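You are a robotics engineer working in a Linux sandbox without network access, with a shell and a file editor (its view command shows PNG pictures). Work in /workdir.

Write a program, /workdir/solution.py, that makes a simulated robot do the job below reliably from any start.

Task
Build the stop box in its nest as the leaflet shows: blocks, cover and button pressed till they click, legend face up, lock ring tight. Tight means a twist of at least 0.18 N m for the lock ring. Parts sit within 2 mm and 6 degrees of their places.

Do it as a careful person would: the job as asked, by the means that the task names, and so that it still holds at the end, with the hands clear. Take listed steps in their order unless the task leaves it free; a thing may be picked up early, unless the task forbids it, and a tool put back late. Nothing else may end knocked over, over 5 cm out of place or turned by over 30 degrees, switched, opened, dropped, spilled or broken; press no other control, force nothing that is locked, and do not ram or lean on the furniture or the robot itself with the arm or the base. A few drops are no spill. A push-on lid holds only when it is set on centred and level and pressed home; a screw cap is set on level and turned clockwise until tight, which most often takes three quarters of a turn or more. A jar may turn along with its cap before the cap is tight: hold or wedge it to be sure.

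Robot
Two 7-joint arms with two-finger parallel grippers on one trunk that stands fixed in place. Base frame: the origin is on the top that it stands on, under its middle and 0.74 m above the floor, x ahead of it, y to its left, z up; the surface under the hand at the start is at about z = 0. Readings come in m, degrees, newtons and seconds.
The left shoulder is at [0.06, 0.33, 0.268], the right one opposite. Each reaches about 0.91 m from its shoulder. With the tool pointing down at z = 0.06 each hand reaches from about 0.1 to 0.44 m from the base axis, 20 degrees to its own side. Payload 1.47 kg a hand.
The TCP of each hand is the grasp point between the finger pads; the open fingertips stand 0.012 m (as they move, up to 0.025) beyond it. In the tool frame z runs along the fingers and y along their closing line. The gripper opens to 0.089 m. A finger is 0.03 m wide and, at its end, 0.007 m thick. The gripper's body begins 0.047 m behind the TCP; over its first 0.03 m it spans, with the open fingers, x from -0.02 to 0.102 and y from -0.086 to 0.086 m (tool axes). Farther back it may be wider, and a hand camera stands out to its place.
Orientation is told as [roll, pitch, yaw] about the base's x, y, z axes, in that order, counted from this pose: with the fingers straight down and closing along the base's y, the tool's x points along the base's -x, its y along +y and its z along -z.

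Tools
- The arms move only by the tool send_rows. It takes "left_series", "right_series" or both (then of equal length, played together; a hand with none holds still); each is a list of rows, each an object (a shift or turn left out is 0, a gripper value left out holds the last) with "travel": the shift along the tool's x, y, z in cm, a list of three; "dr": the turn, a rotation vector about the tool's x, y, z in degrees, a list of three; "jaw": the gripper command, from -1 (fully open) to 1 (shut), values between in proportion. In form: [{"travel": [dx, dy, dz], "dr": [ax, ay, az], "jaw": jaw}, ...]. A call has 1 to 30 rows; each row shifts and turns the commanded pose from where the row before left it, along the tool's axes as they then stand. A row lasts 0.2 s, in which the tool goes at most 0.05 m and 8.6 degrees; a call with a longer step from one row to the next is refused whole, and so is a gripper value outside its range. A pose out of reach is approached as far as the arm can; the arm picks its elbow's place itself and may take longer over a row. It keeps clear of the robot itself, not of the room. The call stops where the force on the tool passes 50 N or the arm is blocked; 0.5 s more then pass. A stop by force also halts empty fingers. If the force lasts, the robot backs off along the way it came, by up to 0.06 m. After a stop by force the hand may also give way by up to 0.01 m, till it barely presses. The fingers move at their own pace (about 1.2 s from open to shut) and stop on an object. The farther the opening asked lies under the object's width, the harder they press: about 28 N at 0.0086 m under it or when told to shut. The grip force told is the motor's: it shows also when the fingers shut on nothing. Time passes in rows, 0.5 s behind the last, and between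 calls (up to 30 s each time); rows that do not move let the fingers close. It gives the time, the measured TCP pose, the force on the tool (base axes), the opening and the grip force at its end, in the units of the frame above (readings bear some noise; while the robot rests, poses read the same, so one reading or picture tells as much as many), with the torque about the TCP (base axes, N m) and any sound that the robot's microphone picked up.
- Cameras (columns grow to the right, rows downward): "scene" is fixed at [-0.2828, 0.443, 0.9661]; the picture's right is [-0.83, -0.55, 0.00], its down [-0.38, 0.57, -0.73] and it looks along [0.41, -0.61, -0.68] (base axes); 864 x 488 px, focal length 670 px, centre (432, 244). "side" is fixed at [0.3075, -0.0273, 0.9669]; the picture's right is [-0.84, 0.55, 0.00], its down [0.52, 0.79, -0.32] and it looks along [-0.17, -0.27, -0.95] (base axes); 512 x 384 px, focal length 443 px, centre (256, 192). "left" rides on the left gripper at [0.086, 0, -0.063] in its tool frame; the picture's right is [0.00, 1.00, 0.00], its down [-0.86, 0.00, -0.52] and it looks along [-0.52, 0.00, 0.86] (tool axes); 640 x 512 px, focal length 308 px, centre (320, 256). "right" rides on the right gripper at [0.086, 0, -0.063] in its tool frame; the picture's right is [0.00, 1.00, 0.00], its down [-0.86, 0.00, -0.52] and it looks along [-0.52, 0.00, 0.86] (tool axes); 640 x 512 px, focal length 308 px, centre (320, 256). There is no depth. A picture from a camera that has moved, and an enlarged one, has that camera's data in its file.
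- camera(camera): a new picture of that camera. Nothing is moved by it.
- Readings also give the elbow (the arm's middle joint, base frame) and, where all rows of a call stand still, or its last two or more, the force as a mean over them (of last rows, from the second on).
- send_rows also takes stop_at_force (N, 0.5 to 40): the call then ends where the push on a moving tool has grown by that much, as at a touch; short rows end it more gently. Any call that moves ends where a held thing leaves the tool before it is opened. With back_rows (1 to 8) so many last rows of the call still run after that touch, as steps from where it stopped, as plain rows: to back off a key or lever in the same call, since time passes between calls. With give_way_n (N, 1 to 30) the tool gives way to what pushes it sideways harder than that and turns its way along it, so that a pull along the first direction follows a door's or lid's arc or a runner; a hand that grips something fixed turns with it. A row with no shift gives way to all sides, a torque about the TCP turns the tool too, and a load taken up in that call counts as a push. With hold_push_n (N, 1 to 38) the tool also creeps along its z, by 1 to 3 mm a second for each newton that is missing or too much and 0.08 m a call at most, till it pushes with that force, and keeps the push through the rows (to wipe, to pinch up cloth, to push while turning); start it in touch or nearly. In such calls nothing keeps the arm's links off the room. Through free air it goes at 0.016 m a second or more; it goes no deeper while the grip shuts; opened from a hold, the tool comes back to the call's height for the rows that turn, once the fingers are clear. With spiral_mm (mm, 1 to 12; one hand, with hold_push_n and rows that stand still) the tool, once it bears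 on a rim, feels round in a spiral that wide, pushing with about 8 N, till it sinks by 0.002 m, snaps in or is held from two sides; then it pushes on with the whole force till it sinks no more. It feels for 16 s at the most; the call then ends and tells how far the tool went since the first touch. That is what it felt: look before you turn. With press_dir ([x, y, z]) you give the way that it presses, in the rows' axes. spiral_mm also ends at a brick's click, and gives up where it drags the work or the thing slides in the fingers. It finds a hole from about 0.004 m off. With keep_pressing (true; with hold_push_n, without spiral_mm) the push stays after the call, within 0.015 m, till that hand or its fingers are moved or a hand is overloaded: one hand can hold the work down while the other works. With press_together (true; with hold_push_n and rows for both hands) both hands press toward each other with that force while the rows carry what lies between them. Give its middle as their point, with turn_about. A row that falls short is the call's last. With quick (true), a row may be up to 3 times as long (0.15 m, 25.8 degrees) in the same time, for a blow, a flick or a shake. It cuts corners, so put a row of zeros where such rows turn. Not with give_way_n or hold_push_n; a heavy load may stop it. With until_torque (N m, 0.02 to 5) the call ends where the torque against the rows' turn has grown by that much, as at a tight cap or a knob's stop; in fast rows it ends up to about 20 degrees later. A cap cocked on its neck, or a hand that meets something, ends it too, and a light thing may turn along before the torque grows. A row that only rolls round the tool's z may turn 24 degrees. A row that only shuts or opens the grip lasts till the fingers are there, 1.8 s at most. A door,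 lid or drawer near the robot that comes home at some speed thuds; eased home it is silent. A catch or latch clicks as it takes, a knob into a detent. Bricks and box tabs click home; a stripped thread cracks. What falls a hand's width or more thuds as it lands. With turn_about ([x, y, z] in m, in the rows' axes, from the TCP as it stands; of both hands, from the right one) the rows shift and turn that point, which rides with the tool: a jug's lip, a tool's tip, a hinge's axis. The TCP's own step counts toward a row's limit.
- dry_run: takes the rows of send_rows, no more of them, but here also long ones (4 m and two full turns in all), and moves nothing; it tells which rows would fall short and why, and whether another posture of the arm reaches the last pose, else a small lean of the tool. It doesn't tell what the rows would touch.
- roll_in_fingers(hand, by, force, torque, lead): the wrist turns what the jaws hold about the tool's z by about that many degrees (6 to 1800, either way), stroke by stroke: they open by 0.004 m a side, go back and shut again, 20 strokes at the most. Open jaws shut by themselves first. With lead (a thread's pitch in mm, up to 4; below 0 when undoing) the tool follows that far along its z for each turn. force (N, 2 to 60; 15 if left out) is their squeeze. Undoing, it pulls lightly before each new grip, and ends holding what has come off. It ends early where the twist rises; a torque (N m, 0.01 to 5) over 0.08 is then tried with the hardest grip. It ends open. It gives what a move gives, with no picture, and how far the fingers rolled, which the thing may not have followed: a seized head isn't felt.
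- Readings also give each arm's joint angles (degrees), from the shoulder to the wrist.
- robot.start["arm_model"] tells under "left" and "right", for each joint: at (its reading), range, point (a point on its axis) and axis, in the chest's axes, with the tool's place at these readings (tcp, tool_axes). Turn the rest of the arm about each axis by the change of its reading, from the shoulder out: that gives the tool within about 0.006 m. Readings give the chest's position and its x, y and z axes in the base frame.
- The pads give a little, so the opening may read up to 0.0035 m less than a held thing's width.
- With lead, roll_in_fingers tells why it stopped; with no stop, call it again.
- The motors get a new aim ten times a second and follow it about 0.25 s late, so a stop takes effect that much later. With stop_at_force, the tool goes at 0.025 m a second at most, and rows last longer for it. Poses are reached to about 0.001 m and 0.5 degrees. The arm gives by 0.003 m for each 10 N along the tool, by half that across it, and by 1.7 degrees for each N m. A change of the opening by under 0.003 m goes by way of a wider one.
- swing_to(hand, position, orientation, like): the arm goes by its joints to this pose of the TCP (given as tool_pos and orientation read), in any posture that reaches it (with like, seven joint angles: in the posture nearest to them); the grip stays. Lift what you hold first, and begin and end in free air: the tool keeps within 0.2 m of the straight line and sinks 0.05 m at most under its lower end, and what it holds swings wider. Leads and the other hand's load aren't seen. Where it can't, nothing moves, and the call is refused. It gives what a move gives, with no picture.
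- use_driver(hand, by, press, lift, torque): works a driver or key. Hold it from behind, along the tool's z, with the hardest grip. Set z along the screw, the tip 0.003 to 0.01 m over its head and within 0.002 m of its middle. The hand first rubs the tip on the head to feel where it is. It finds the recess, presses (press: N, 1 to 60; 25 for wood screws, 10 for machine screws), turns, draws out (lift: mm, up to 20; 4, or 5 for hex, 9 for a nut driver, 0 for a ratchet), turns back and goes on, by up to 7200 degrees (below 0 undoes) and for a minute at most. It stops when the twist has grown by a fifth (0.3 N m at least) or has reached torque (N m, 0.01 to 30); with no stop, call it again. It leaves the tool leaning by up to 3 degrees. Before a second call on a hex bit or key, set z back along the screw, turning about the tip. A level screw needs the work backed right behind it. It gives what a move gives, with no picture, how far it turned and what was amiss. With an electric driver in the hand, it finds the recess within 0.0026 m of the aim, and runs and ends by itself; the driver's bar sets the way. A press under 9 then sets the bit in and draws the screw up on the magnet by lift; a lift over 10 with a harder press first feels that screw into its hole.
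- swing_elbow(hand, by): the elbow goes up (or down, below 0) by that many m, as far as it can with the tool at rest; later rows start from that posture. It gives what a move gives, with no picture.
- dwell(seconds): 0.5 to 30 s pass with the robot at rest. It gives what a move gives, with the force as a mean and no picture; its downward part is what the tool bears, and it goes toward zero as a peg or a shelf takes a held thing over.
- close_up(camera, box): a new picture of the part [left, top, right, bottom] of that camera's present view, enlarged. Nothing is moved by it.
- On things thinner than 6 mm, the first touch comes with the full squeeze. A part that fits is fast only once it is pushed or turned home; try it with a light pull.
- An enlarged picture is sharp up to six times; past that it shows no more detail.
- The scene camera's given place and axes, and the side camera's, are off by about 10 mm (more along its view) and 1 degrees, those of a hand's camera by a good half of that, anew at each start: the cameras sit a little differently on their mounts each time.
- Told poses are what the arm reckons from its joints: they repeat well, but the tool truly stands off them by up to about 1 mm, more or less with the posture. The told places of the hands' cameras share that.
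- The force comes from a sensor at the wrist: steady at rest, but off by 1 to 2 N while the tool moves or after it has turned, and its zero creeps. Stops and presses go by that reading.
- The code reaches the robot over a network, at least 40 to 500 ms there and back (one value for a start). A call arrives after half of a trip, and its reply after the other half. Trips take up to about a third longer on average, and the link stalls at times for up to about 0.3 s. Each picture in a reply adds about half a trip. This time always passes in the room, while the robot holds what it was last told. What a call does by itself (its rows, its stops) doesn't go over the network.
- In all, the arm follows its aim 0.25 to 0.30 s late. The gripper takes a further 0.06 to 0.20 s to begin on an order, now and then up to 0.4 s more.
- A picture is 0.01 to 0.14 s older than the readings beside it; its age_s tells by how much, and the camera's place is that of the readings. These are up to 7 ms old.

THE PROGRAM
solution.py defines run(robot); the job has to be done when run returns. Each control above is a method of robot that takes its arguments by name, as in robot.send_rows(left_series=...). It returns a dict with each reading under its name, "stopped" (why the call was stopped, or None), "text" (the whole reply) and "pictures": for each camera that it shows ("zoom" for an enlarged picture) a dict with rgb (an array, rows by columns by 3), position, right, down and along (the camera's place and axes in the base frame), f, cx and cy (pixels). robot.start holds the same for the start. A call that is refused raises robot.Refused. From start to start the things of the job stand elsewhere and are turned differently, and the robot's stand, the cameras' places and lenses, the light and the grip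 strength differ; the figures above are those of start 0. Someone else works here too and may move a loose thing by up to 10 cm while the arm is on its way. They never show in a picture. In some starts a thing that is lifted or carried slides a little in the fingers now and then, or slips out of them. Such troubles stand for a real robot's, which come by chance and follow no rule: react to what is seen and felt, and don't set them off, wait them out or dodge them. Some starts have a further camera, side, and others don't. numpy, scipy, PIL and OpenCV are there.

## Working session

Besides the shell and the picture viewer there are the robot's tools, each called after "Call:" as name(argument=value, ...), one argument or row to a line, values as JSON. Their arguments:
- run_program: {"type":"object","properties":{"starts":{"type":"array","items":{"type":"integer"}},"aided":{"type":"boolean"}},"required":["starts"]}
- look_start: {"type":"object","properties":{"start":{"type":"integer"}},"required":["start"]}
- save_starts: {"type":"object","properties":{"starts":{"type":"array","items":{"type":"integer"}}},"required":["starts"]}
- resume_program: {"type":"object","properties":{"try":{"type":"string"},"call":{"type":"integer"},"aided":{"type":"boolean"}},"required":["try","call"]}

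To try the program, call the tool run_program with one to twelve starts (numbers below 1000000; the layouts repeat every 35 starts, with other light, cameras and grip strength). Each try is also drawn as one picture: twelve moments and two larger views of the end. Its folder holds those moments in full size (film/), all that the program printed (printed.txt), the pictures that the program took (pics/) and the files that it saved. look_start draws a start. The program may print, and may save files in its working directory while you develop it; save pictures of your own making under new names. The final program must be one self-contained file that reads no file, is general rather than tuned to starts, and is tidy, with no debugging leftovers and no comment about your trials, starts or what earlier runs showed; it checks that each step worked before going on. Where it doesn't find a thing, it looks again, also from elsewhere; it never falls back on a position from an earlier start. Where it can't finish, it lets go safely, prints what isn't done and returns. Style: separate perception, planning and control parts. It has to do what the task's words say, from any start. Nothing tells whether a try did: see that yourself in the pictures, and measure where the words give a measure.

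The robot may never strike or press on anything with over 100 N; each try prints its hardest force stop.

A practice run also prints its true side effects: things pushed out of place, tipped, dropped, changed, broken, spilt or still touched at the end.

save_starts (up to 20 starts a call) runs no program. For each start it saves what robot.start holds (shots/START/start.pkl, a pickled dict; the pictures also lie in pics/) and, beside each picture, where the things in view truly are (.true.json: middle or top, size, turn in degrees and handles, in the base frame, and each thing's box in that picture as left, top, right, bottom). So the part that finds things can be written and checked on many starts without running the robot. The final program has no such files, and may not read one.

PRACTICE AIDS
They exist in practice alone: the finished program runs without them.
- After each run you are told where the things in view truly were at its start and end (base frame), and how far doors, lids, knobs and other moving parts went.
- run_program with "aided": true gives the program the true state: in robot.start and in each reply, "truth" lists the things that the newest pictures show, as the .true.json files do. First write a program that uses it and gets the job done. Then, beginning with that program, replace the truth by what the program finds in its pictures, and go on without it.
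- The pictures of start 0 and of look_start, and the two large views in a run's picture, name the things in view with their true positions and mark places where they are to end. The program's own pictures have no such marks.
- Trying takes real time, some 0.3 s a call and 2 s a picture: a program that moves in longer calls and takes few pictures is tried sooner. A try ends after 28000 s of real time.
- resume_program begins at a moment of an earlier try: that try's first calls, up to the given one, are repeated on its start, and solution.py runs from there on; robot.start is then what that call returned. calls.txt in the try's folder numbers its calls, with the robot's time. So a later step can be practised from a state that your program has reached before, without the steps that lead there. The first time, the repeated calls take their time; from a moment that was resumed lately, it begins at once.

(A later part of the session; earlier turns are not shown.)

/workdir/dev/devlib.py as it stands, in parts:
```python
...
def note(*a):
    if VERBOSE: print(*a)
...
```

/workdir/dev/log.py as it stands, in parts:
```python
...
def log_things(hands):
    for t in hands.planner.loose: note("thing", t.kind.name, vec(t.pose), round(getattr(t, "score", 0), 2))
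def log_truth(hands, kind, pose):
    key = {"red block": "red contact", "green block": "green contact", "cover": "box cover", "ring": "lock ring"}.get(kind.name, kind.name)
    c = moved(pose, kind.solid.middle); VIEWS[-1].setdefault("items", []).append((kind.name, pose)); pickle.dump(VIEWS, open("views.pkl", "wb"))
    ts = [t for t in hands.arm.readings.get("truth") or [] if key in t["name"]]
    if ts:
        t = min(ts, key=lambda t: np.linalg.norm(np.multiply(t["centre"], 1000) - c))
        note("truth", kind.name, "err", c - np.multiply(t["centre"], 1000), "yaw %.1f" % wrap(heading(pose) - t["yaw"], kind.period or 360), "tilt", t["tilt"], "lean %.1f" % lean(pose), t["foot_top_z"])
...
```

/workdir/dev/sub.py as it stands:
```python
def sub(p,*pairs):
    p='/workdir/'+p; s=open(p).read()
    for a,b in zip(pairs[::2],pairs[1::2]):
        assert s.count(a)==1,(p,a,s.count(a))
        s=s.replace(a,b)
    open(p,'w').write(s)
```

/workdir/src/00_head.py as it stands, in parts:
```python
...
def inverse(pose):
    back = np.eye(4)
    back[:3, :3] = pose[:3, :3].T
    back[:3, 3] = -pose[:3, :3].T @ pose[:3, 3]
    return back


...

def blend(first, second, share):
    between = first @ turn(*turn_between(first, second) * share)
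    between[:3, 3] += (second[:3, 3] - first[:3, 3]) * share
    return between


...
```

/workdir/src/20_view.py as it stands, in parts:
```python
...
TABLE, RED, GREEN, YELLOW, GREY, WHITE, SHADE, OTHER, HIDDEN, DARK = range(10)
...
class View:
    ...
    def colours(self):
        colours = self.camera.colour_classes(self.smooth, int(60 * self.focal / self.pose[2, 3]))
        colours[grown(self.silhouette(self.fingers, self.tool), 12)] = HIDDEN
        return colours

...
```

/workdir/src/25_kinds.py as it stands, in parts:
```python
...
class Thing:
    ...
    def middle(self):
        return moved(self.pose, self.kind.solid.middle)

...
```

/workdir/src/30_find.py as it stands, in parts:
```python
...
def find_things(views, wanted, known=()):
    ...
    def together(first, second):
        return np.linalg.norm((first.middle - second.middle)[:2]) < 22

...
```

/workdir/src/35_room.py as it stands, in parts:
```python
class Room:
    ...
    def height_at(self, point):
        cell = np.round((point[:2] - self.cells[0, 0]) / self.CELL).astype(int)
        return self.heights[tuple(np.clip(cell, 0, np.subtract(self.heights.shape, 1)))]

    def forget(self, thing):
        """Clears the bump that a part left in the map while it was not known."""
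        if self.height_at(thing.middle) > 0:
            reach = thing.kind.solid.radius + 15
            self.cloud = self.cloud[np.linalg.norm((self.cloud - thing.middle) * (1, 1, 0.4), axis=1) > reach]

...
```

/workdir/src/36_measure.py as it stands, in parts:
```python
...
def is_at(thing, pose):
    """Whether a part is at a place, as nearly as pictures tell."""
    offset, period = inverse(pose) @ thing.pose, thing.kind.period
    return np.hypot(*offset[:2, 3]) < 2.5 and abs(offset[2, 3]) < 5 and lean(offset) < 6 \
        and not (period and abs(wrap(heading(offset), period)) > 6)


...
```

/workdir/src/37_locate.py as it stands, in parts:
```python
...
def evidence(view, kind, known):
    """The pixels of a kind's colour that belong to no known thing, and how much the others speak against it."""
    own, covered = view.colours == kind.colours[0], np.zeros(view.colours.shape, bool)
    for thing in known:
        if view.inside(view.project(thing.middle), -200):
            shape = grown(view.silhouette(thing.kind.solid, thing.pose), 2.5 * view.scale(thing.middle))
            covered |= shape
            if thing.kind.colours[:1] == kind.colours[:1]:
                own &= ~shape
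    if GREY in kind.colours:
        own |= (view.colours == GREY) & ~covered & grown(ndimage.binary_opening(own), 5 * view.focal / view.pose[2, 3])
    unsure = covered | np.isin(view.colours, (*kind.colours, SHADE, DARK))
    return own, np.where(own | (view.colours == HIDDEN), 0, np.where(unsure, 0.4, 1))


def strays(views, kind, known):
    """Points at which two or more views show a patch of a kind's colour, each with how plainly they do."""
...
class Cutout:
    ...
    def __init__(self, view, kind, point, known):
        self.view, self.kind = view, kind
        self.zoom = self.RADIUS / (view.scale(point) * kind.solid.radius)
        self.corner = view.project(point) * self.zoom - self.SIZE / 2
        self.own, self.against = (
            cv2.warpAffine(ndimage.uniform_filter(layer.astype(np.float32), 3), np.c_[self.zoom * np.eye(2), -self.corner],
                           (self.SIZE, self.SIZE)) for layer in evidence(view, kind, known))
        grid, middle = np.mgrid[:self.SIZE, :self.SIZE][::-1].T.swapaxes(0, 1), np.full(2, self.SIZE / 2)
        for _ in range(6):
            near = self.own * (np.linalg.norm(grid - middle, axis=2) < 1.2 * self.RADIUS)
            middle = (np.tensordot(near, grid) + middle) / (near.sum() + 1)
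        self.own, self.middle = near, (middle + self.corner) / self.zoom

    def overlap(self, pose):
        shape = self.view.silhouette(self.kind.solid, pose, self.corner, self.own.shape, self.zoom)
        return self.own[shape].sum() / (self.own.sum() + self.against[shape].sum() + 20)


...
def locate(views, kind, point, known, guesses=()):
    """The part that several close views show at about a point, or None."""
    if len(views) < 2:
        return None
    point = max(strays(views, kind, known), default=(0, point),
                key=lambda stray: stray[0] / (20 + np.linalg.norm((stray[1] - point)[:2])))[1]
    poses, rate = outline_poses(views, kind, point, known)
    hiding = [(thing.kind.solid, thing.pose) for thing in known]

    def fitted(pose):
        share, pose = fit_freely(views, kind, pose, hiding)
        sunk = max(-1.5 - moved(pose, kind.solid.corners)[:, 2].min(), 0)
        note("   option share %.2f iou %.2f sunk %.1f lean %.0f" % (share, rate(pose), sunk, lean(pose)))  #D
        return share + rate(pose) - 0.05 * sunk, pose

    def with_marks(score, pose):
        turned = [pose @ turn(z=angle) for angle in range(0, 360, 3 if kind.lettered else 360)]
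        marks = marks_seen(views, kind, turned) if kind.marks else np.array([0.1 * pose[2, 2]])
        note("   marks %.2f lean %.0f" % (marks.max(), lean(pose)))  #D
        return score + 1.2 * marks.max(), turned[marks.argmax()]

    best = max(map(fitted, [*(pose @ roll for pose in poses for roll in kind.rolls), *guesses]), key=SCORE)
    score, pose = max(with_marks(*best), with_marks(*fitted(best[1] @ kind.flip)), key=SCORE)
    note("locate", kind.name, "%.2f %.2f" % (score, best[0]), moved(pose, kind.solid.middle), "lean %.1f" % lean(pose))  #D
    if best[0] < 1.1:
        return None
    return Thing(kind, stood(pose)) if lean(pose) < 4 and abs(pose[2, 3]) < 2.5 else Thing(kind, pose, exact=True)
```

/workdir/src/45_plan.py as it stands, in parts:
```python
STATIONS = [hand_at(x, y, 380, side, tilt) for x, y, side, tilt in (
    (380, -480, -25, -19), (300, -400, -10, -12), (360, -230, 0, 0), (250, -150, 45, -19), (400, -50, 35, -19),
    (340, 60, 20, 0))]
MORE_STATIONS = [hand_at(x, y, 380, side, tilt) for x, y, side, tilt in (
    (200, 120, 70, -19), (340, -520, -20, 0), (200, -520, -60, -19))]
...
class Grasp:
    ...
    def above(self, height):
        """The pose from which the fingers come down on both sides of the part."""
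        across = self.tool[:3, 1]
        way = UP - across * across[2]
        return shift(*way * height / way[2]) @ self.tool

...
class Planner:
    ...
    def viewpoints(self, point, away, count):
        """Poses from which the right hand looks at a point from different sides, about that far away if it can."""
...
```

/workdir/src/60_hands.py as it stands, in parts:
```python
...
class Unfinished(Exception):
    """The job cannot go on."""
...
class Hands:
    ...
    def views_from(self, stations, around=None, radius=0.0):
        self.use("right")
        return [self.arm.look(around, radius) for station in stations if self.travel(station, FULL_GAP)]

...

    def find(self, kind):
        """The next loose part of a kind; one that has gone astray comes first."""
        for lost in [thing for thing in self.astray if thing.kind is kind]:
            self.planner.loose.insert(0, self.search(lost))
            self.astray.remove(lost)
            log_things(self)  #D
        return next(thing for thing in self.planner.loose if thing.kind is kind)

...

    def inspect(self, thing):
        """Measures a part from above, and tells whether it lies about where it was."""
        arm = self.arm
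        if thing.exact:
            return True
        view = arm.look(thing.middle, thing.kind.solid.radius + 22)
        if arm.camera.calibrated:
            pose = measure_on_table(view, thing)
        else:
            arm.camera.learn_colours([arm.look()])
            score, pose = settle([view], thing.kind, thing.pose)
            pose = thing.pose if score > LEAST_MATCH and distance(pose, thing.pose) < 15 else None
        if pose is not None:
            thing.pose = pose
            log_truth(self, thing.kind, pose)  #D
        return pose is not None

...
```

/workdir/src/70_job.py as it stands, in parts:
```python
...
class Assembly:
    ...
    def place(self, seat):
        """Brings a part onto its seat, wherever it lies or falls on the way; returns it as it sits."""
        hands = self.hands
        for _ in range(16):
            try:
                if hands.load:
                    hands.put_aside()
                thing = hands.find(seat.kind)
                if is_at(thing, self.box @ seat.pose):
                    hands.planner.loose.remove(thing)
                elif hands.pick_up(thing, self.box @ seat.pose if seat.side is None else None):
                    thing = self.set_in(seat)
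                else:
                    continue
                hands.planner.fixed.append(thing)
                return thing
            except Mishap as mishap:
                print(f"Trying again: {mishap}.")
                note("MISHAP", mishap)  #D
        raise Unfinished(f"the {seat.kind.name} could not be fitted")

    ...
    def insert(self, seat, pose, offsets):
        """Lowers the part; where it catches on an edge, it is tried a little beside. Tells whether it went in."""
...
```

```bash
cd /workdir && cat dev/l1.py dev/drops.py dev/t_drop.py dev/devlib.py dev/common.py; ls runs; ls runs/029 | head
```

```text
from drops import *
import devlib, time
from multiprocessing import Pool
class R0(Room):
    def __init__(s,h): s.cells=np.moveaxis(np.mgrid[-160:800:8,-880:600:8],0,-1).astype(float); s.heights=h
def one(run):
    D=[r for r in all_drops(run.split('_')[0]) if r['run']==run]; V,get=run_views(run); found=[]; out=[]
    for r in D:
        kind=KINDS[r['name']]; c=np.multiply(r['truth']['centre'],1000)
        if WANT and not any(w in r['name'] for w in WANT): found.append(Thing(kind,shift(*c-kind.solid.middle))); continue
        known=[Thing(KINDS[n],T) for n,T in r['fixed']+r['loose']]+found
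        t0=time.time(); R=R0(r['heights']); pts=[p for _,p in sorted(strays([get(i) for i in r['wide']],kind,known),key=lambda q:-q[0]*(0.1 if R.height_at(q[1]) else 1))]
        rank=next((k for k,p in enumerate(pts) if np.linalg.norm(p-c)<25),None)
        point=pts[rank] if rank is not None else r['point']; t1=time.time()
        views=[get(i) for i in r['close']]; notes=[]; devlib.note=lambda *a: notes.append(' '.join(map(str,a)))
        th=locate(views,kind,point,known); t2=time.time()
        line='%s/%d %s stray %s/%d d%.0f | %s'%(run[9:],r['k'],r['name'],rank,len(pts),np.linalg.norm(point-c),notes[-1].split('[')[0][-10:])
        if th: line+='err %s lean %.0f/%d'%((th.middle-c).round(1),lean(th.pose),r['truth']['tilt'])+(' yaw %.0f'%wrap(heading(th.pose)-r['truth']['yaw'],kind.period or 360) if r['truth']['tilt']<5 and kind.name not in('ring','button') else '')+(' BAD' if abs(lean(th.pose)-r['truth']['tilt'])>6 else '')
        else: line+='NONE'
        line+=' %.0fs'%(t2-t1)
        if VERB: line+='\n'+'\n'.join(notes[:-1])
        found.append(th or Thing(kind,shift(*c-kind.solid.middle)))
        row=[crop(v,c,(kind.solid.radius+6)*v.scale(c),150,False,[(kind.solid,th.pose)] if th else []).copy() for v in views]
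        cv2.putText(row[0],'%s/%d'%(run[9:],r['k']),(2,12),0,.45,(255,255,255),1)
        out.append((r['name'].split()[-1],line,montage(row,3)))
    return out
WANT=[a for a in sys.argv[2:] if a!='-v']; VERB='-v' in sys.argv
if __name__=='__main__':
    R=sorted(sum(Pool(2).map(one,sorted({r['run'] for r in all_drops(sys.argv[1])}),1),[]),key=lambda o:o[0])
    for o in R: print(o[1])
    save('o.png',montage([o[2] for o in R],4))
from devlib import *
def all_drops(pattern='029'):
    out=[]
    for d in sorted(glob.glob(f'/workdir/runs/{pattern}_start*')):
        if os.path.exists(d+'/drops.pkl'):
            for k,r in enumerate(pickle.load(open(d+'/drops.pkl','rb'))): r['run']=os.path.basename(d); r['k']=k; out.append(r)
    return out
if __name__=='__main__':
    D=all_drops(); print(len(D))
    for name in sys.argv[1:]:
        ims=[]
        for r in D:
            if name not in r['name']: continue
            V,get=run_views(r['run']); t=r['truth']; c=np.multiply(t['centre'],1000)
            print(r['run'],r['k'],r['name'],'moved',np.round(np.linalg.norm((c-r['lost'][:3,3])[:2])),c,'tilt',t['tilt'],t['foot_top_z'],len(r['wide']),len(r['close']))
            row=[]
            for i in r['close']:
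                v=get(i); row.append(crop(v,c,(KINDS[r['name']].solid.radius+6)*v.scale(c),150,labels=False).copy())
            cv2.putText(row[0],'%s/%d t%d'%(r['run'][9:],r['k'],t['tilt']),(2,12),0,.45,(255,255,255),1)
            ims.append(montage(row,3))
        save('o.png',montage(ims,4))


def run(robot):
    try: _drops(robot)
    except Exception: note(traceback.format_exc()); raise

def _drops(robot):
    hands = Hands(robot); hands.start()
    names = ["red block", "green block", "red block", "gland", "cover", "legend", "ring", "button"]
    nest = hands.survey([KINDS[n] for n in names]); P = hands.planner; arm = hands.arm
    rng = np.random.default_rng(int(abs(robot.start["pictures"]["right"]["f"] * 1000)))
    KEY = {"red block": "red contact", "green block": "green contact", "cover": "box cover", "ring": "lock ring"}
    over_box = rng.choice(8, 2, replace=False); records = []
    for i in rng.permutation(8):
        kind = KINDS[names[i]]
        things = [t for t in P.loose if t.kind is kind and not t.exact]
        if not things: continue
        try:
            hands.pick_up(things[0])
            tool = next(P.places("right", hands.load, arm.aim))
            if i in over_box: tool = hand_at(*(nest[:2, 3] + rng.uniform(-25, 25, 2)), 0, arm.chain.bearing(nest) + rng.uniform(-60, 60))
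            tool = at_height(tool, rng.choice([110, 150, 200]))
            hands.travel(tool)
        except (Mishap, Unfinished) as e:
            note("skip", e); arm.set_gap(88); hands.load = None; continue
        way = rng.uniform(-12, 12, 2) * (i not in over_box)
        rows = arm.rows([shift(*way * 2) @ arm.aim @ turn(*rng.uniform(-1, 1, 3) * (14, 14, 20))], 8, 5)
        rows[0]["jaw"] = arm.jaw(hands.load.width + 8)
        lost = Thing(kind, arm.pose @ hands.load.held); hands.load = None
        arm.play(rows); arm.set_gap(88)
        first = len(VIEWS); seen = []
        def truth():
            ts = [t for t in arm.readings.get("truth") or [] if KEY.get(kind.name, kind.name) in t["name"]]
            return [t for t in ts if all(np.linalg.norm(np.multiply(t["centre"], 1000) - o.middle) > 12 for o in P.loose if o.kind is kind)]
        for st in P.viewpoints((*lost.middle[:2], 0), 200, 2) + sorted(STATIONS, key=lambda s: distance(s, lost.pose)):
            if hands.views_from([st]): seen = truth() or seen
            if seen and len(VIEWS) - first >= 2: break
        wide = list(range(first, len(VIEWS))); first = len(VIEWS)
        if not seen: note("NOT SEEN", kind.name); continue
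        c = np.multiply(seen[0]["centre"], 1000); point = c + rng.uniform(-4, 4, 3)
        hands.views_from(P.viewpoints(point, 90, 3), point, kind.solid.radius + 40)
        records.append(dict(name=kind.name, wide=wide, close=list(range(first, len(VIEWS))), point=point, truth=(truth() or seen)[0], lost=lost.pose,
                            fixed=[(t.kind.name, t.pose) for t in P.fixed], loose=[(t.kind.name, t.pose) for t in P.loose if not t.exact], heights=P.room.heights))
        pickle.dump(records, open("drops.pkl", "wb"))
        note("DROP", kind.name, "from", lost.middle, seen[0], len(wide), len(VIEWS) - first)
        P.loose.append(Thing(kind, shift(*c - kind.solid.middle), True))
    hands.withdraw()
import glob
from common import *
np.set_printoptions(precision=2,suppress=True,linewidth=170)
for _f in sorted(glob.glob('/workdir/src/[0-9]*.py')): exec(compile(open(_f).read(),_f,'exec'))
def pic_tool(p):
    T=np.eye(4); u,_,vt=np.linalg.svd(np.column_stack([p['right'],p['down'],p['along']])); T[:3,:3]=u@vt; T[:3,3]=np.array(p['position'])*1000
    return T@inverse(CAMERA_MOUNT)
def draw(v,items,flip=True):
    im=np.ascontiguousarray(v.rgb.copy())
    for solid,pose,*scr in items:
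        e=v.edges(solid,pose,*scr)
        for u,o in zip(e.pixels,e.outline): cv2.circle(im,tuple(np.round(u*16).astype(int)),14,(255,0,255) if o else (0,255,255),-1,cv2.LINE_AA,4)
    return im[::-1,::-1] if flip else im
class Cam(Camera):
    def __init__(s,m=None): Camera.__init__(s); s.mount=CAMERA_MOUNT if m is None else m
def LV(run,name,cam):
    d=pickle.load(open(f'/workdir/runs/{run}/{name}.pkl','rb')); return View(d,d['tool'],d['gap'],cam)
def things(run): return pickle.load(open(f'/workdir/runs/{run}/things.pkl','rb'))
def vec(T): return np.r_[T[:3,3],turn_between(np.eye(4),T)]
import os
RUN={int(p.split('start')[-1]):os.path.basename(p) for p in sorted(glob.glob('/workdir/runs/02[1-4]_start*'))}
def has(run,n): return os.path.exists(f'/workdir/runs/{run}/{n}.pkl')
def tpose(t): return shift(t['centre'][0]*1000,t['centre'][1]*1000,0)@turn(z=t['yaw'])
BUNDLE=pickle.load(open('/workdir/dev/bundle.pkl','rb'))
def truecam(s):
    c=Cam(CAMERA_MOUNT@motion(BUNDLE[s][:6])); c.learn_colours([LV(RUN[s],n,c) for n in ('s2','s3','s5')]); return c
def true_parts(s):
    out=[]
    for t in things(RUN[s]):
        n=t['name']
        for key,name,solid in (('red contact','red block',BLOCK),('green contact','green block',BLOCK),('gland','gland',GLAND),('box cover','cover',COVER),('legend','legend',LEGEND),('lock ring','ring',RING),('mushroom','button',BUTTON),('box base','nest',NEST)):
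            if key in n:
                T=tpose(t)
                if name=='gland': T=T@shift(-12,0,0)
                if name=='legend': T[2,3]=16
                if name=='cover': T[2,3]=0
                if not any(o[0]==name and distance(o[2],T)<8 for o in out): out.append((name,solid,T))
    return out
PAL=np.array([(150,200,170),(255,0,0),(0,120,0),(255,220,0),(60,60,200),(255,255,255),(30,70,70),(150,100,60),(0,0,0),(120,0,120)],np.uint8)
def crop(v,pt,half=45,size=200,labels=True,items=()):
    c=v.project(np.array(pt,float)); o=c-half; k=size/(2*half)
    M=np.array([[k,0,-k*o[0]],[0,k,-k*o[1]]])
    im=cv2.warpAffine(v.rgb,M,(size,size),flags=cv2.INTER_CUBIC)
    for S,T in items:
        for u in v.edges(S,T).pixels: cv2.circle(im,tuple(np.round((u-o)*k*16).astype(int)),12,(255,0,255),-1,cv2.LINE_AA,4)
    if not labels: return im[::-1,::-1]
    return np.vstack([im[::-1,::-1],cv2.warpAffine(PAL[v.colours],M,(size,size),flags=cv2.INTER_NEAREST)[::-1,::-1]])
def chains():
    d,_=load(0); chest=shift(*np.multiply(d['chest position'],1000)); chest[:3,:3]=np.transpose(d['chest axes'])
    return {side:Chain(d['arm_model'][side],chest) for side in ('right','left')}
def note(*a):
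    if VERBOSE: print(*a)
VERBOSE=False
def run_views(run):
    """Views of a logged run, by index."""
    d=f'/workdir/runs/{run}'; V=pickle.load(open(d+'/views.pkl','rb'))
    files=[f for f in sorted(glob.glob(d+'/pics/*.png')) if not os.path.basename(f).startswith('000')]
    def get(i,mount=None):
        v=V[i]; cam=Cam(V[-1]['mount'] if mount is None and v['side']=='right' else mount)
        cam.table_tint,cam.contrast=next((x['tint'] for x in V[::-1] if x['side']==v['side']))
        w=View(dict(v,rgb=cv2.imread(files[i])[...,::-1].copy()),v['tool'],v['gap'],cam); w.info=v; return w
    return V,get
import json,glob,pickle,sys,numpy as np,cv2
def load(s):
    d=pickle.load(open(f'/workdir/shots/{s}/start.pkl','rb'))
    th={}
    for f in glob.glob(f'/workdir/shots/{s}/pics/*.true.json'):
        for t in json.load(open(f))['things']:
            th[(t['name'],tuple(t['centre']))]=t
    return d,[th[k] for k in sorted(th)]
def save(name,rgb): cv2.imwrite('/workdir/tmp/'+name,cv2.cvtColor(np.ascontiguousarray(rgb),cv2.COLOR_RGB2BGR))
def montage(ims,cols,size=None):
    if size: ims=[cv2.resize(i,size,interpolation=cv2.INTER_AREA if i.shape[1]>size[0] else cv2.INTER_CUBIC) for i in ims]
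    h=max(i.shape[0] for i in ims); w=max(i.shape[1] for i in ims)
    rows=(len(ims)+cols-1)//cols
    M=np.zeros((rows*h,cols*w,3),np.uint8)
    for k,i in enumerate(ims): M[k//cols*h:k//cols*h+i.shape[0],k%cols*w:k%cols*w+i.shape[1]]=i
    return M
003_start0
004_start0
005_start0
006_start0
007_start0
008_start0
009_start0
010_start0
011_start0
012_start0
013_start0
014_start0
015_start0
016_start0
017_start0
018_start0
019_start0
020_start0
021_start0
021_start14
021_start27
021_start31
022_start1
022_start10
022_start11
022_start12
022_start2
022_start3
022_start4
022_start5
022_start6
022_start7
022_start8
022_start9
023_start13
023_start15
023_start16
023_start17
023_start18
023_start19
023_start20
023_start21
023_start22
023_start23
024_start24
024_start25
024_start26
024_start28
024_start29
024_start30
024_start32
024_start33
024_start34
025_start5
027_start0
027_start27
027_start5
027_start9
028_start0
028_start1
028_start10
028_start2
028_start3
028_start4
028_start5
028_start6
028_start7
028_start8
029_start0
029_start2
029_start21
029_start24
029_start29
029_start4
029_start7
029_start9ls: cannot access 'runs/029': No such file or directory
```

```bash
cd /workdir/dev && cat > /tmp/e.py <<'EOF'
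from sub import sub
s=open('/workdir/src/60_hands.py').read()
a=s.index('    def find(self, kind):'); b=s.index('    def inspect(self, thing):')
new='''    def find(self, seated):
        """The next loose part of the kind that is to be seated; one that has gone astray comes first."""
        for lost in [thing for thing in self.astray if thing.kind is seated.kind]:
            self.planner.loose.insert(0, self.search(lost, seated))
            self.astray.remove(lost)
            log_things(self)  #D
        return next(thing for thing in self.planner.loose if thing.kind is seated.kind)

    def lose(self, thing):
        self.planner.loose.remove(thing)
        self.astray.append(thing)

    def search(self, lost, seated):
        """Finds a part again. It may lie any way up, and may have dropped onto its seat."""
        planner, kind = self.planner, lost.kind
        known = planner.fixed + planner.loose
        last_seen = seated.middle if apart(lost.middle, seated.middle) < 40 else np.r_[lost.middle[:2], 15]
        for point in self.leads(kind, last_seen, known):
            note("LEAD", kind.name, point)  #D
            close = self.views_from(planner.viewpoints(point, 90, 3), point, kind.solid.radius + 40)
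            thing = locate(close, kind, point, known, [lost.pose, seated.pose])
            if thing:
                planner.room.forget(thing)
                log_truth(self, kind, thing.pose)  #D
                return thing
        raise Unfinished(f"the {kind.name} was not found")

    def leads(self, kind, last_seen, known):
        """Points worth a close look: where a part was last seen, then what more and more stations show."""
        room, views, tried = self.planner.room, [], [last_seen]
        yield last_seen
        stations = sorted(STATIONS + MORE_STATIONS, key=lambda station: apart(station[:3, 3], last_seen))
        for station in self.planner.viewpoints(last_seen, 200, 2) + stations:
            views += self.views_from([station])
            for _, point in sorted(strays(views, kind, known), reverse=True,
                                   key=lambda stray: stray[0] / (100 + apart(stray[1], last_seen))):
                likely = room.height_at(point) == 0 or station is stations[-1] and point[2] < 35
                if likely and all(apart(point, other) > 20 for other in tried):
                    tried.append(point)
                    yield point

'''
open('/workdir/src/60_hands.py','w').write(s[:a]+new+s[b:])
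sub('src/00_head.py','def blend(first','''def apart(first, second):
    """The distance of two points as seen from above."""
    return np.hypot(first[0] - second[0], first[1] - second[1])


def blend(first''')
sub('src/30_find.py','return np.linalg.norm((first.middle - second.middle)[:2]) < 22','return apart(first.middle, second.middle) < 22')
sub('src/37_locate.py','(20 + np.linalg.norm((stray[1] - point)[:2]))','(20 + apart(stray[1], point))',
'''    """The pixels of a kind's colour that belong to no known thing, and how much the others speak against it."""
    own, covered = view.colours == kind.colours[0], np.zeros(view.colours.shape, bool)
''','''    """The pixels of a kind's colour: those of no known thing, the others, and how the rest speaks against it."""
    coloured, (covered, taken) = view.colours == kind.colours[0], np.zeros((2, *view.colours.shape), bool)
''','''                own &= ~shape
    if GREY in kind.colours:
        own |= (view''','''                taken |= shape
    own = coloured & ~taken
    if GREY in kind.colours:
        own |= (view''',
'''    return own, np.where(own | (view.colours == HIDDEN), 0, np.where(unsure, 0.4, 1))''',
'''    return own, coloured & taken, np.where(own | coloured | (view.colours == HIDDEN), 0, np.where(unsure, 0.4, 1))''',
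'self.own, self.against = (','self.own, self.taken, self.against = (',
'''        return self.own[shape].sum() / (self.own.sum() + self.against[shape].sum() + 20)''',
'''        taken = self.taken[shape].sum()
        return (self.own[shape].sum() + 0.45 * taken) / (self.own.sum() + taken + self.against[shape].sum() + 20)''')
sub('src/70_job.py','''                thing = hands.find(seat.kind)
''','''                thing = hands.find(Thing(seat.kind, self.box @ seat.pose))
''')
sub('src/36_measure.py','offset, period = inverse(pose) @ thing.pose, thing.kind.period','offset, period = inverse(pose) @ thing.pose, 360 if thing.kind.lettered else thing.kind.period')
EOF
PYTHONPATH=. python3 /tmp/e.py && ./build.sh && OMP_NUM_THREADS=1 timeout 550 python3 l1.py 029 | awk '{print}' | cut -c1-120 | grep -c . 
```

```text
59
```

Call:
run_program(
  starts=[0,11,14,23,30,3],
  aided=true,
)

```text
start 0: the program ran to its end; ended at 477 s after 365 calls; force stops 0; side effects: none; picture: runs/030_start0/film.png
truly, at the start (base frame, m): cable gland middle [0.176, -0.045, 0.01], turned -157.0 degrees; legend plate middle [0.308, -0.06, 0.018], turned -90.0 degrees; stop box cover middle [0.198, -0.572, 0.031], turned 65.0 degrees; lock ring middle [0.346, -0.152, 0.005], turned 32.0 degrees; mushroom button middle [0.166, -0.233, 0.014], turned 140.0 degrees; red contact block middle [0.219, -0.1, 0.022], turned 74.0 degrees; green contact block middle [0.384, -0.247, 0.022], turned 71.0 degrees; red contact block middle [0.422, -0.38, 0.022], turned -62.0 degrees; leaflet middle [0.571, -0.2, 0.133], turned -89.0 degrees; stop box base middle [0.283, -0.365, 0.021], turned -90.0 degrees; worn brake disc middle [0.233, 0.09, 0.008], turned -80.0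 degrees; leaflet middle [0.572, 0.295, 0.133], turned -90.0 degrees
truly, at the end (base frame, m): cable gland middle [0.283, -0.41, 0.025], turned -90.0 degrees; legend plate middle [0.283, -0.365, 0.064], turned -91.0 degrees; stop box cover middle [0.283, -0.365, 0.06], turned 0.0 degrees; lock ring middle [0.283, -0.365, 0.07], turned -36.0 degrees; mushroom button middle [0.283, -0.365, 0.093], turned 80.0 degrees; red contact block middle [0.283, -0.381, 0.032], turned -90.0 degrees; green contact block middle [0.283, -0.365, 0.032], turned -90.0 degrees; red contact block middle [0.283, -0.349, 0.032], turned 90.0 degrees; stop box base middle [0.283, -0.365, 0.021], turned -90.0 degrees; leaflet middle [0.571, -0.2, 0.133], turned -89.0 degrees

start 11: the program ran to its end; ended at 643 s after 454 calls; force stops 0; side effects: none; picture: runs/030_start11/film.png
truly, at the start (base frame, m): cable gland middle [0.278, -0.118, 0.01], turned -114.0 degrees; legend plate middle [0.358, -0.06, 0.018], turned -90.0 degrees; stop box cover middle [0.359, -0.233, 0.031], turned -4.0 degrees; lock ring middle [0.435, -0.208, 0.005], turned 72.0 degrees; mushroom button middle [0.442, -0.31, 0.014], turned 18.0 degrees; red contact block middle [0.236, -0.253, 0.022], turned 140.0 degrees; green contact block middle [0.193, -0.485, 0.022], turned -104.0 degrees; red contact block middle [0.164, -0.34, 0.022], turned 5.0 degrees; joint cover middle [0.323, 0.225, 0.083], turned -90.0 degrees; safety goggles middle [0.518, -0.88, 0.257], turned -80.0 degrees; worn brake disc middle [0.283, 0.09, 0.008], turned -80.0 degrees; stop box base middle [0.333, -0.365, 0.021], turned -90.0 degrees; leaflet middle [0.622, 0.295, 0.133], turned -90.0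 degrees; leaflet middle [0.61, -0.322, 0.133], turned -92.0 degrees
truly, at the end (base frame, m): cable gland middle [0.332, -0.41, 0.025], turned -91.0 degrees; legend plate middle [0.333, -0.365, 0.064], turned -91.0 degrees; stop box cover middle [0.333, -0.365, 0.06], turned -1.0 degrees; lock ring middle [0.333, -0.365, 0.07], turned -87.0 degrees; mushroom button middle [0.333, -0.365, 0.093], turned 168.0 degrees; red contact block middle [0.333, -0.381, 0.032], turned 89.0 degrees; green contact block middle [0.333, -0.365, 0.032], turned -91.0 degrees; red contact block middle [0.333, -0.349, 0.032], turned -91.0 degrees; stop box base middle [0.333, -0.365, 0.021], turned -91.0 degrees; leaflet middle [0.61, -0.322, 0.133], turned -92.0 degrees; joint cover middle [0.323, 0.225, 0.083], turned -90.0 degrees
Trying again: the button is no longer where it was.

start 14: the program ran to its end; ended at 617 s after 383 calls; force stops 0; side effects: none; picture: runs/030_start14/film.png
truly, at the start (base frame, m): cable gland middle [0.288, 0.205, 0.01], turned 169.0 degrees; legend plate middle [0.258, 0.14, 0.018], turned -90.0 degrees; stop box cover middle [0.188, -0.303, 0.031], turned -10.0 degrees; lock ring middle [0.331, -0.261, 0.005], turned -158.0 degrees; mushroom button middle [0.125, -0.051, 0.014], turned 151.0 degrees; red contact block middle [0.103, 0.107, 0.022], turned 16.0 degrees; green contact block middle [0.083, -0.172, 0.022], turned 64.0 degrees; red contact block middle [0.203, -0.017, 0.022], turned 132.0 degrees; safety goggles middle [0.418, -0.68, 0.257], turned -80.0 degrees; leaflet middle [0.509, -0.184, 0.133], turned -88.0 degrees; stop box base middle [0.233, -0.165, 0.021], turned -90.0 degrees; top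 tool cabinet drawer middle [0.316, -0.83, 0.123], slid to 0.0 (shut 0.0, open 0.375)
truly, at the end (base frame, m): cable gland middle [0.233, -0.21, 0.025], turned -90.0 degrees; legend plate middle [0.233, -0.165, 0.064], turned -91.0 degrees; stop box cover middle [0.233, -0.165, 0.06], turned 0.0 degrees; lock ring middle [0.233, -0.165, 0.07], turned 165.0 degrees; mushroom button middle [0.233, -0.165, 0.093], turned -135.0 degrees; red contact block middle [0.233, -0.149, 0.032], turned -91.0 degrees; green contact block middle [0.233, -0.165, 0.032], turned -90.0 degrees; red contact block middle [0.233, -0.181, 0.032], turned -91.0 degrees; stop box base middle [0.233, -0.165, 0.021], turned -90.0 degrees; leaflet middle [0.509, -0.184, 0.133], turned -88.0 degrees; leaflet middle [0.522, 0.495, 0.133], turned -90.0 degrees
truly, parts that move: top tool cabinet drawer slides from 0 (shut) to 375 (open) mm: 0 at the start, 0 to 0 on the way, 0 at the end
Trying again: the green block slipped out of the fingers.

start 23: the program ran to its end; ended at 546 s after 344 calls; force stops 0; side effects: none; picture: runs/030_start23/film.png
truly, at the start (base frame, m): cable gland middle [0.452, -0.072, 0.01], turned -66.0 degrees; legend plate middle [0.358, -0.06, 0.018], turned -90.0 degrees; stop box cover middle [0.2, -0.164, 0.031], turned 109.0 degrees; lock ring middle [0.239, -0.477, 0.005], turned 179.0 degrees; mushroom button middle [0.365, -0.246, 0.014], turned 75.0 degrees; red contact block middle [0.381, -0.468, 0.022], turned -107.0 degrees; green contact block middle [0.294, -0.23, 0.022], turned 162.0 degrees; red contact block middle [0.108, -0.019, 0.022], turned -9.0 degrees; leaflet middle [0.538, -0.37, 0.133], turned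 -94.0 degrees; stop box base middle [0.333, -0.365, 0.021], turned -90.0 degrees; worn brake disc middle [0.283, 0.09, 0.008], turned -80.0 degrees; joint cover middle [0.323, 0.225, 0.083], turned -90.0 degrees; safety goggles middle [0.518, -0.88, 0.257], turned -80.0 degrees
truly, at the end (base frame, m): cable gland middle [0.333, -0.409, 0.025], turned -90.0 degrees; legend plate middle [0.333, -0.365, 0.064], turned -91.0 degrees; stop box cover middle [0.333, -0.365, 0.06], turned 90.0 degrees; lock ring middle [0.333, -0.365, 0.07], turned -144.0 degrees; mushroom button middle [0.333, -0.365, 0.093], turned 12.0 degrees; red contact block middle [0.333, -0.381, 0.032], turned -90.0 degrees; green contact block middle [0.333, -0.365, 0.032], turned 90.0 degrees; red contact block middle [0.333, -0.349, 0.032], turned -90.0 degrees; stop box base middle [0.333, -0.365, 0.021], turned -90.0 degrees; leaflet middle [0.538, -0.37, 0.133], turned -94.0 degrees; joint cover middle [0.323, 0.225, 0.083], turned -90.0 degrees

start 30: the program ran to its end; ended at 673 s after 479 calls; force stops 0; side effects: none; picture: runs/030_start30/film.png
truly, at the start (base frame, m): cable gland middle [0.286, -0.21, 0.01], turned -60.0 degrees; legend plate middle [0.258, -0.06, 0.018], turned -90.0 degrees; stop box cover middle [0.188, -0.518, 0.031], turned -105.0 degrees; lock ring middle [0.329, -0.456, 0.005], turned -134.0 degrees; mushroom button middle [0.164, -0.247, 0.014], turned 138.0 degrees; red contact block middle [0.076, -0.161, 0.022], turned 153.0 degrees; green contact block middle [0.404, -0.089, 0.022], turned 158.0 degrees; red contact block middle [0.218, -0.149, 0.022], turned 54.0 degrees; leaflet middle [0.501, -0.393, 0.133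], turned -97.0 degrees; leaflet middle [0.522, 0.295, 0.133], turned -90.0 degrees; worn brake disc middle [0.183, 0.09, 0.008], turned -80.0 degrees; stop box base middle [0.233, -0.365, 0.021], turned -90.0 degrees; joint cover middle [0.223, 0.225, 0.083], turned -90.0 degrees; safety goggles middle [0.418, -0.88, 0.257], turned -80.0 degrees
truly, at the end (base frame, m): cable gland middle [0.234, -0.409, 0.025], turned -90.0 degrees; legend plate middle [0.233, -0.364, 0.064], turned -90.0 degrees; stop box cover middle [0.233, -0.365, 0.06], turned -90.0 degrees; lock ring middle [0.233, -0.365, 0.07], turned 9.0 degrees; mushroom button middle [0.233, -0.365, 0.093], turned 101.0 degrees; red contact block middle [0.233, -0.349, 0.032], turned -90.0 degrees; green contact block middle [0.233, -0.365, 0.032], turned 90.0 degrees; red contact block middle [0.233, -0.381, 0.032], turned -90.0 degrees; stop box base middle [0.233, -0.365, 0.021], turned -90.0 degrees; leaflet middle [0.501, -0.393, 0.133], turned -97.0 degrees; joint cover middle [0.223, 0.225, 0.083], turned -90.0 degrees; leaflet middle [0.522, 0.295, 0.133], turned -90.0 degrees
Trying again: the button is no longer where it was.

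start 3: the program ran to its end; ended at 1046 s after 705 calls; force stops 1, the hardest at 50 N; side effects: none; picture: runs/030_start3/film.png
truly, at the start (base frame, m): cable gland middle [0.406, 0.225, 0.01], turned -121.0 degrees; legend plate middle [0.308, 0.19, 0.018], turned -90.0 degrees; stop box cover middle [0.288, -0.302, 0.031], turned -66.0 degrees; lock ring middle [0.315, -0.003, 0.005], turned -58.0 degrees; mushroom button middle [0.154, -0.127, 0.014], turned 129.0 degrees; red contact block middle [0.416, -0.138, 0.022], turned -142.0 degrees; green contact block middle [0.19, 0.045, 0.022], turned 174.0 degrees; red contact block middle [0.252, 0.154, 0.022], turned -20.0 degrees; leaflet middle [0.559, -0.116, 0.133], turned -91.0 degrees; stop box base middle [0.283, -0.115, 0.021], turned -90.0 degrees; safety goggles middle [0.468, -0.63, 0.257], turned -80.0 degrees; worn brake disc middle [0.233, 0.34, 0.008], turned -80.0 degrees; joint cover middle [0.273, 0.475, 0.083], turned -90.0 degrees
truly, at the end (base frame, m): cable gland middle [0.283, -0.16, 0.025], turned -90.0 degrees; legend plate middle [0.191, -0.013, 0.002], turned -126.0 degrees; stop box cover middle [0.283, -0.115, 0.06], turned -91.0 degrees; lock ring middle [0.32, -0.001, 0.005], turned -53.0 degrees; mushroom button middle [0.154, -0.127, 0.014], turned 128.0 degrees; red contact block middle [0.283, -0.131, 0.032], turned -90.0 degrees; green contact block middle [0.283, -0.115, 0.032], turned 90.0 degrees; red contact block middle [0.283, -0.099, 0.032], turned 90.0 degrees; stop box base middle [0.283, -0.115, 0.021], turned -90.0 degrees; joint cover middle [0.273, 0.475, 0.083], turned -90.0 degrees; leaflet middle [0.559, -0.116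, 0.133], turned -91.0 degrees; leaflet middle [0.572, 0.545, 0.133], turned -90.0 degrees; worn brake disc middle [0.233, 0.34, 0.008], turned -80.0 degrees
truly, parts that move: top tool cabinet drawer slides from 0 (shut) to 375 (open) mm: 0 at the start, 0 to 0 on the way, 0 at the end
Trying again: the red block slipped out of the fingers.
Trying again: the legend slipped out of the fingers.
Trying again: the fingers did not get hold of the legend.
Trying again: the fingers did not get hold of the legend.
Trying again: the legend slipped out of the fingers.
Trying again: the legend slipped out of the fingers.
Trying again: the legend slipped out of the fingers.
Stopped: the legend could not be fitted. Not done: legend, ring, button.
```

```bash
cd /workdir && grep -n -E "STEP|MISHAP|SLIPPED|GRASP|LEAD|locate|PUT ASIDE|NO ROUTE|refused|stopped: (f|F|the force)|heard" runs/030_start3/log.txt | grep -v "snap" | cut -c1-230 | head -120
```

```text
37:STEP red block
38:GRASP red block right [252.62 154.43   0.   162.  ] lean 0 tool [245.97 156.59  54.36 162.  ] tilt 0 34 49 True cost -11
52:    65.7 r swing 0 [264.1 116.6 158.3 122.9] F [1.1 2.  0.7] tz 0.0 gap 0.0 18.8 J [  8   2 119 -57] heard: thud stopped (right hand): the held thing left the tool; the commanded pose is now the measured one
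55:SLIPPED red block
56:MISHAP the red block slipped out of the fingers
57:LEAD red block [266.58 111.65  15.  ]
78:locate red block 0.00 0.00 [266.59 111.65 122.01] lean 179.9
84:LEAD red block [184.57 -69.47  11.  ]
104:locate red block 1.69 1.62 [186.36 -64.32  17.73] lean 89.7
114:GRASP red block left [194.34 -43.82  17.62 -21.27] lean 90 tool [ 182.3   -74.59   42.25 -111.2 ] tilt 28 12 28 False cost 32
120:GRASP red block left [194.34 -43.82  17.62 -21.27] lean 90 tool [ 184.77  -68.25   41.01 -111.24] tilt 15 12 28 False cost 32
133:PUT ASIDE [225.44 -14.8    1.34 -50.11] lean 5 False
135:LEAD red block [224.04 -15.93  15.  ]
158:locate red block 1.91 1.85 [225.33 -15.35  22.33] lean 0.4
168:GRASP red block right [225.24 -15.45   0.   -50.43] lean 0 tool [220.78 -10.06  54.36 129.57] tilt 0 34 49 True cost -15
197:STEP green block
198:GRASP green block right [194.04  41.71   0.   174.  ] lean 0 tool [201.    40.98  54.36  -6.  ] tilt 0 34 49 True cost -15
227:STEP red block
228:GRASP red block right [ 416.88 -138.63    0.     39.  ] lean 0 tool [ 404.37 -123.17   42.49  129.  ] tilt 28 12 28 False cost 10
247:PUT ASIDE [224.06  47.99   0.1  -29.81] lean 0 True
249:GRASP red block right [224.06  47.99   0.   -29.81] lean 0 tool [217.99  51.47  54.36 150.19] tilt 0 34 49 True cost -15
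278:STEP gland
279:GRASP gland right [408.37 216.6    0.    81.  ] lean 0 tool [411.74 237.84  27.4   81.  ] tilt 0 23.1 38.1 True cost -11
290:GRASP gland right [ 412.48  233.97    0.   -121.23] lean 0 tool [401.33 215.59  27.4   58.77] tilt 0 23.1 38.1 True cost -15
319:STEP cover
320:GRASP cover right [ 289.1  -302.74    0.     24.  ] lean 0 tool [ 289.1  -302.74   31.89   24.  ] tilt 0 68 83 True cost -16
357:STEP legend
358:GRASP legend right [308.89 189.07  16.   -90.05] lean 0 tool [308.89 189.07  34.65  44.95] tilt 0 58 73 True cost -3
372:    407.7 r swing 0 [298.2 -76.8 162.4  44.7] F [ 0.1 -0.5 -2.2] tz -0.01 gap 24.2 1.6 J [-19  -1 148   2] heard: thud stopped (right hand): the held thing left the tool; the commanded pose is now the measured one
375:SLIPPED legend
376:MISHAP the legend slipped out of the fingers
377:LEAD legend [299.05 -73.62  15.  ]
395:locate legend 1.93 1.93 [265.57 -19.24   1.45] lean 179.0
400:GRASP legend right [265.55 -19.23   2.9  150.24] lean 179 tool [265.28 -19.08  21.29  60.24] tilt 1 58 74 False cost 90
409:MISHAP the fingers did not get hold of the legend
410:LEAD legend [265.57 -19.24  15.  ]
432:locate legend 1.91 1.91 [278.03 -25.59   1.68] lean 179.4
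437:GRASP legend right [278.05 -25.59   3.13  72.46] lean 179 tool [281.97 -19.8   21.05  57.46] tilt 1 58 74 False cost 92
452:PUT ASIDE [ 257.45   80.47   28.57 -122.56] lean 110 False
454:LEAD legend [256.17  80.    15.  ]
476:locate legend 1.87 1.87 [235.8   69.92   2.2 ] lean 179.0
481:GRASP legend right [235.78  69.9    3.65 -62.04] lean 179 tool [235.78  69.94  20.71  42.96] tilt 0 58 74 False cost 73
491:MISHAP the fingers did not get hold of the legend
492:LEAD legend [235.8   69.92  15.  ]
514:locate legend 1.88 1.88 [289.05  80.32   1.8 ] lean 179.1
519:GRASP legend right [289.07  80.31   3.25  90.28] lean 179 tool [289.06  80.36  20.74 165.28] tilt 0 58 74 False cost 74
529:refused it found no way there; nothing moved
536:PUT ASIDE [193.   110.91  27.83  54.93] lean 109 False
538:LEAD legend [191.96 111.79  15.  ]
560:locate legend 1.82 1.82 [176.32 127.53   2.15] lean 179.1
565:GRASP legend right [176.31 127.55   3.6    6.27] lean 179 tool [176.32 127.53  20.65 111.27] tilt 0 58 74 False cost 73
568:refused it found no way there; nothing moved
569:GRASP legend right [176.31 127.55   3.6    6.27] lean 179 tool [176.25 127.52  20.8   96.27] tilt 0 58 74 False cost 74
577:    644.6 r swing 0 [214.7 173.3 101.4  78.8] F [ 1.6 -0.9 -0.4] tz 0.04 gap 0.0 18.8 J [ 12   5 136 -14] heard: thud stopped (right hand): the held thing left the tool; the commanded pose is now the measured one
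580:SLIPPED legend
581:MISHAP the legend slipped out of the fingers
582:LEAD legend [214.21 182.11  15.  ]
585:refused it found no way there; nothing moved
601:locate legend 1.93 1.93 [181.76 133.16   1.65] lean 179.4
606:GRASP legend right [181.76 133.15   3.1   28.63] lean 179 tool [181.76 133.16  20.65  88.63] tilt 0 58 74 False cost 74
620:PUT ASIDE [192.6  126.06  45.56   0.81] lean 109 False
622:LEAD legend [192.84 127.4   15.  ]
644:locate legend 1.90 1.90 [200.98 154.74   1.59] lean 178.7
649:GRASP legend right [200.98 154.77   3.04 163.11] lean 179 tool [200.96 154.74  20.7   88.11] tilt 0 58 74 False cost 75
663:PUT ASIDE [193.26 159.05  48.66 164.44] lean 111 False
665:LEAD legend [193.5  160.39  15.  ]
668:refused it found no way there; nothing moved
673:refused it found no way there; nothing moved
678:LEAD legend [201.35 190.57   3.  ]
679:refused it found no way there; nothing moved
696:locate legend 1.88 1.88 [197.43 190.22   1.8 ] lean 178.6
701:GRASP legend right [197.45 190.19   3.25  57.08] lean 179 tool [197.59 190.26  20.97 102.09] tilt 0 58 74 False cost 74
716:PUT ASIDE [194.05 160.06  59.85   7.43] lean 108 False
718:LEAD legend [194.29 161.41  15.  ]
721:refused it found no way there; nothing moved
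737:locate legend 1.89 1.89 [201.03 204.58   2.06] lean 178.8
742:GRASP legend right [201.05 204.59   3.51 -58.97] lean 179 tool [201.07 204.53  20.77  46.03] tilt 0 58 74 False cost 74
747:GRASP legend right [201.05 204.59   3.51 -58.97] lean 179 tool [201.01 204.61  20.73  31.03] tilt 0 58 74 False cost 74
755:refused it found no way there; nothing moved
756:refused it found no way there; nothing moved
757:refused it found no way there; nothing moved
759:refused it found no way there; nothing moved
761:refused it found no way there; nothing moved
763:refused it found no way there; nothing moved
764:refused it found no way there; nothing moved
765:    844.2 r swing 0 [349.2  49.9 150.1 -80.2] F [-3.9  0.7 -0.5] tz 0.4 gap 17.9 1.1 J [ 58  -1  59 147] heard: thud stopped (right hand): the held thing left the tool; the commanded pose is now the measured one
768:SLIPPED legend
769:MISHAP the legend slipped out of the fingers
770:LEAD legend [352.27  32.13  15.  ]
791:locate legend 0.16 0.08 [350.8   29.22 145.99] lean 75.5
797:LEAD legend [363.22 -98.51   3.  ]
818:locate legend 1.82 1.82 [364.09 -98.77   4.57] lean 172.8
823:GRASP legend right [364.27 -98.77   6.01  -9.07] lean 173 tool [ 376.37 -103.11   23.65  156.17] tilt 3 58 74 False cost 91
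832:refused it found no way there; nothing moved
834:refused it found no way there; nothing moved
835:refused it found no way there; nothing moved
836:refused it found no way there; nothing moved
838:refused it found no way there; nothing moved
839:refused it found no way there; nothing moved
840:refused it found no way there; nothing moved
847:PUT ASIDE [384.1   18.01  29.13 148.23] lean 104 False
849:LEAD legend [384.34  16.62  15.  ]
869:locate legend 1.91 1.92 [385.62  -7.94   1.03] lean 179.6
874:GRASP legend right [385.62  -7.95   2.48  31.73] lean 180 tool [385.57  -8.03  20.85 151.73] tilt 0 58 74 False cost 77
885:SLIPPED legend
886:MISHAP the legend slipped out of the fingers
887:LEAD legend [385.69  -8.17  15.  ]
908:locate legend 1.88 1.88 [395.42   6.93   1.03] lean 179.7
913:GRASP legend right [395.42   6.92   2.48  79.99] lean 180 tool [395.4    6.81  20.87 169.99] tilt 0 58 74 False cost 78
922:refused it found no way there; nothing moved
923:refused it found no way there; nothing moved
924:refused it found no way there; nothing moved
926:refused it found no way there; nothing moved
927:refused it found no way there; nothing moved
928:refused it found no way there; nothing moved
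930:refused it found no way there; nothing moved
931:refused it found no way there; nothing moved
932:refused it found no way there; nothing moved
933:refused it found no way there; nothing moved
934:refused it found no way there; nothing moved
```

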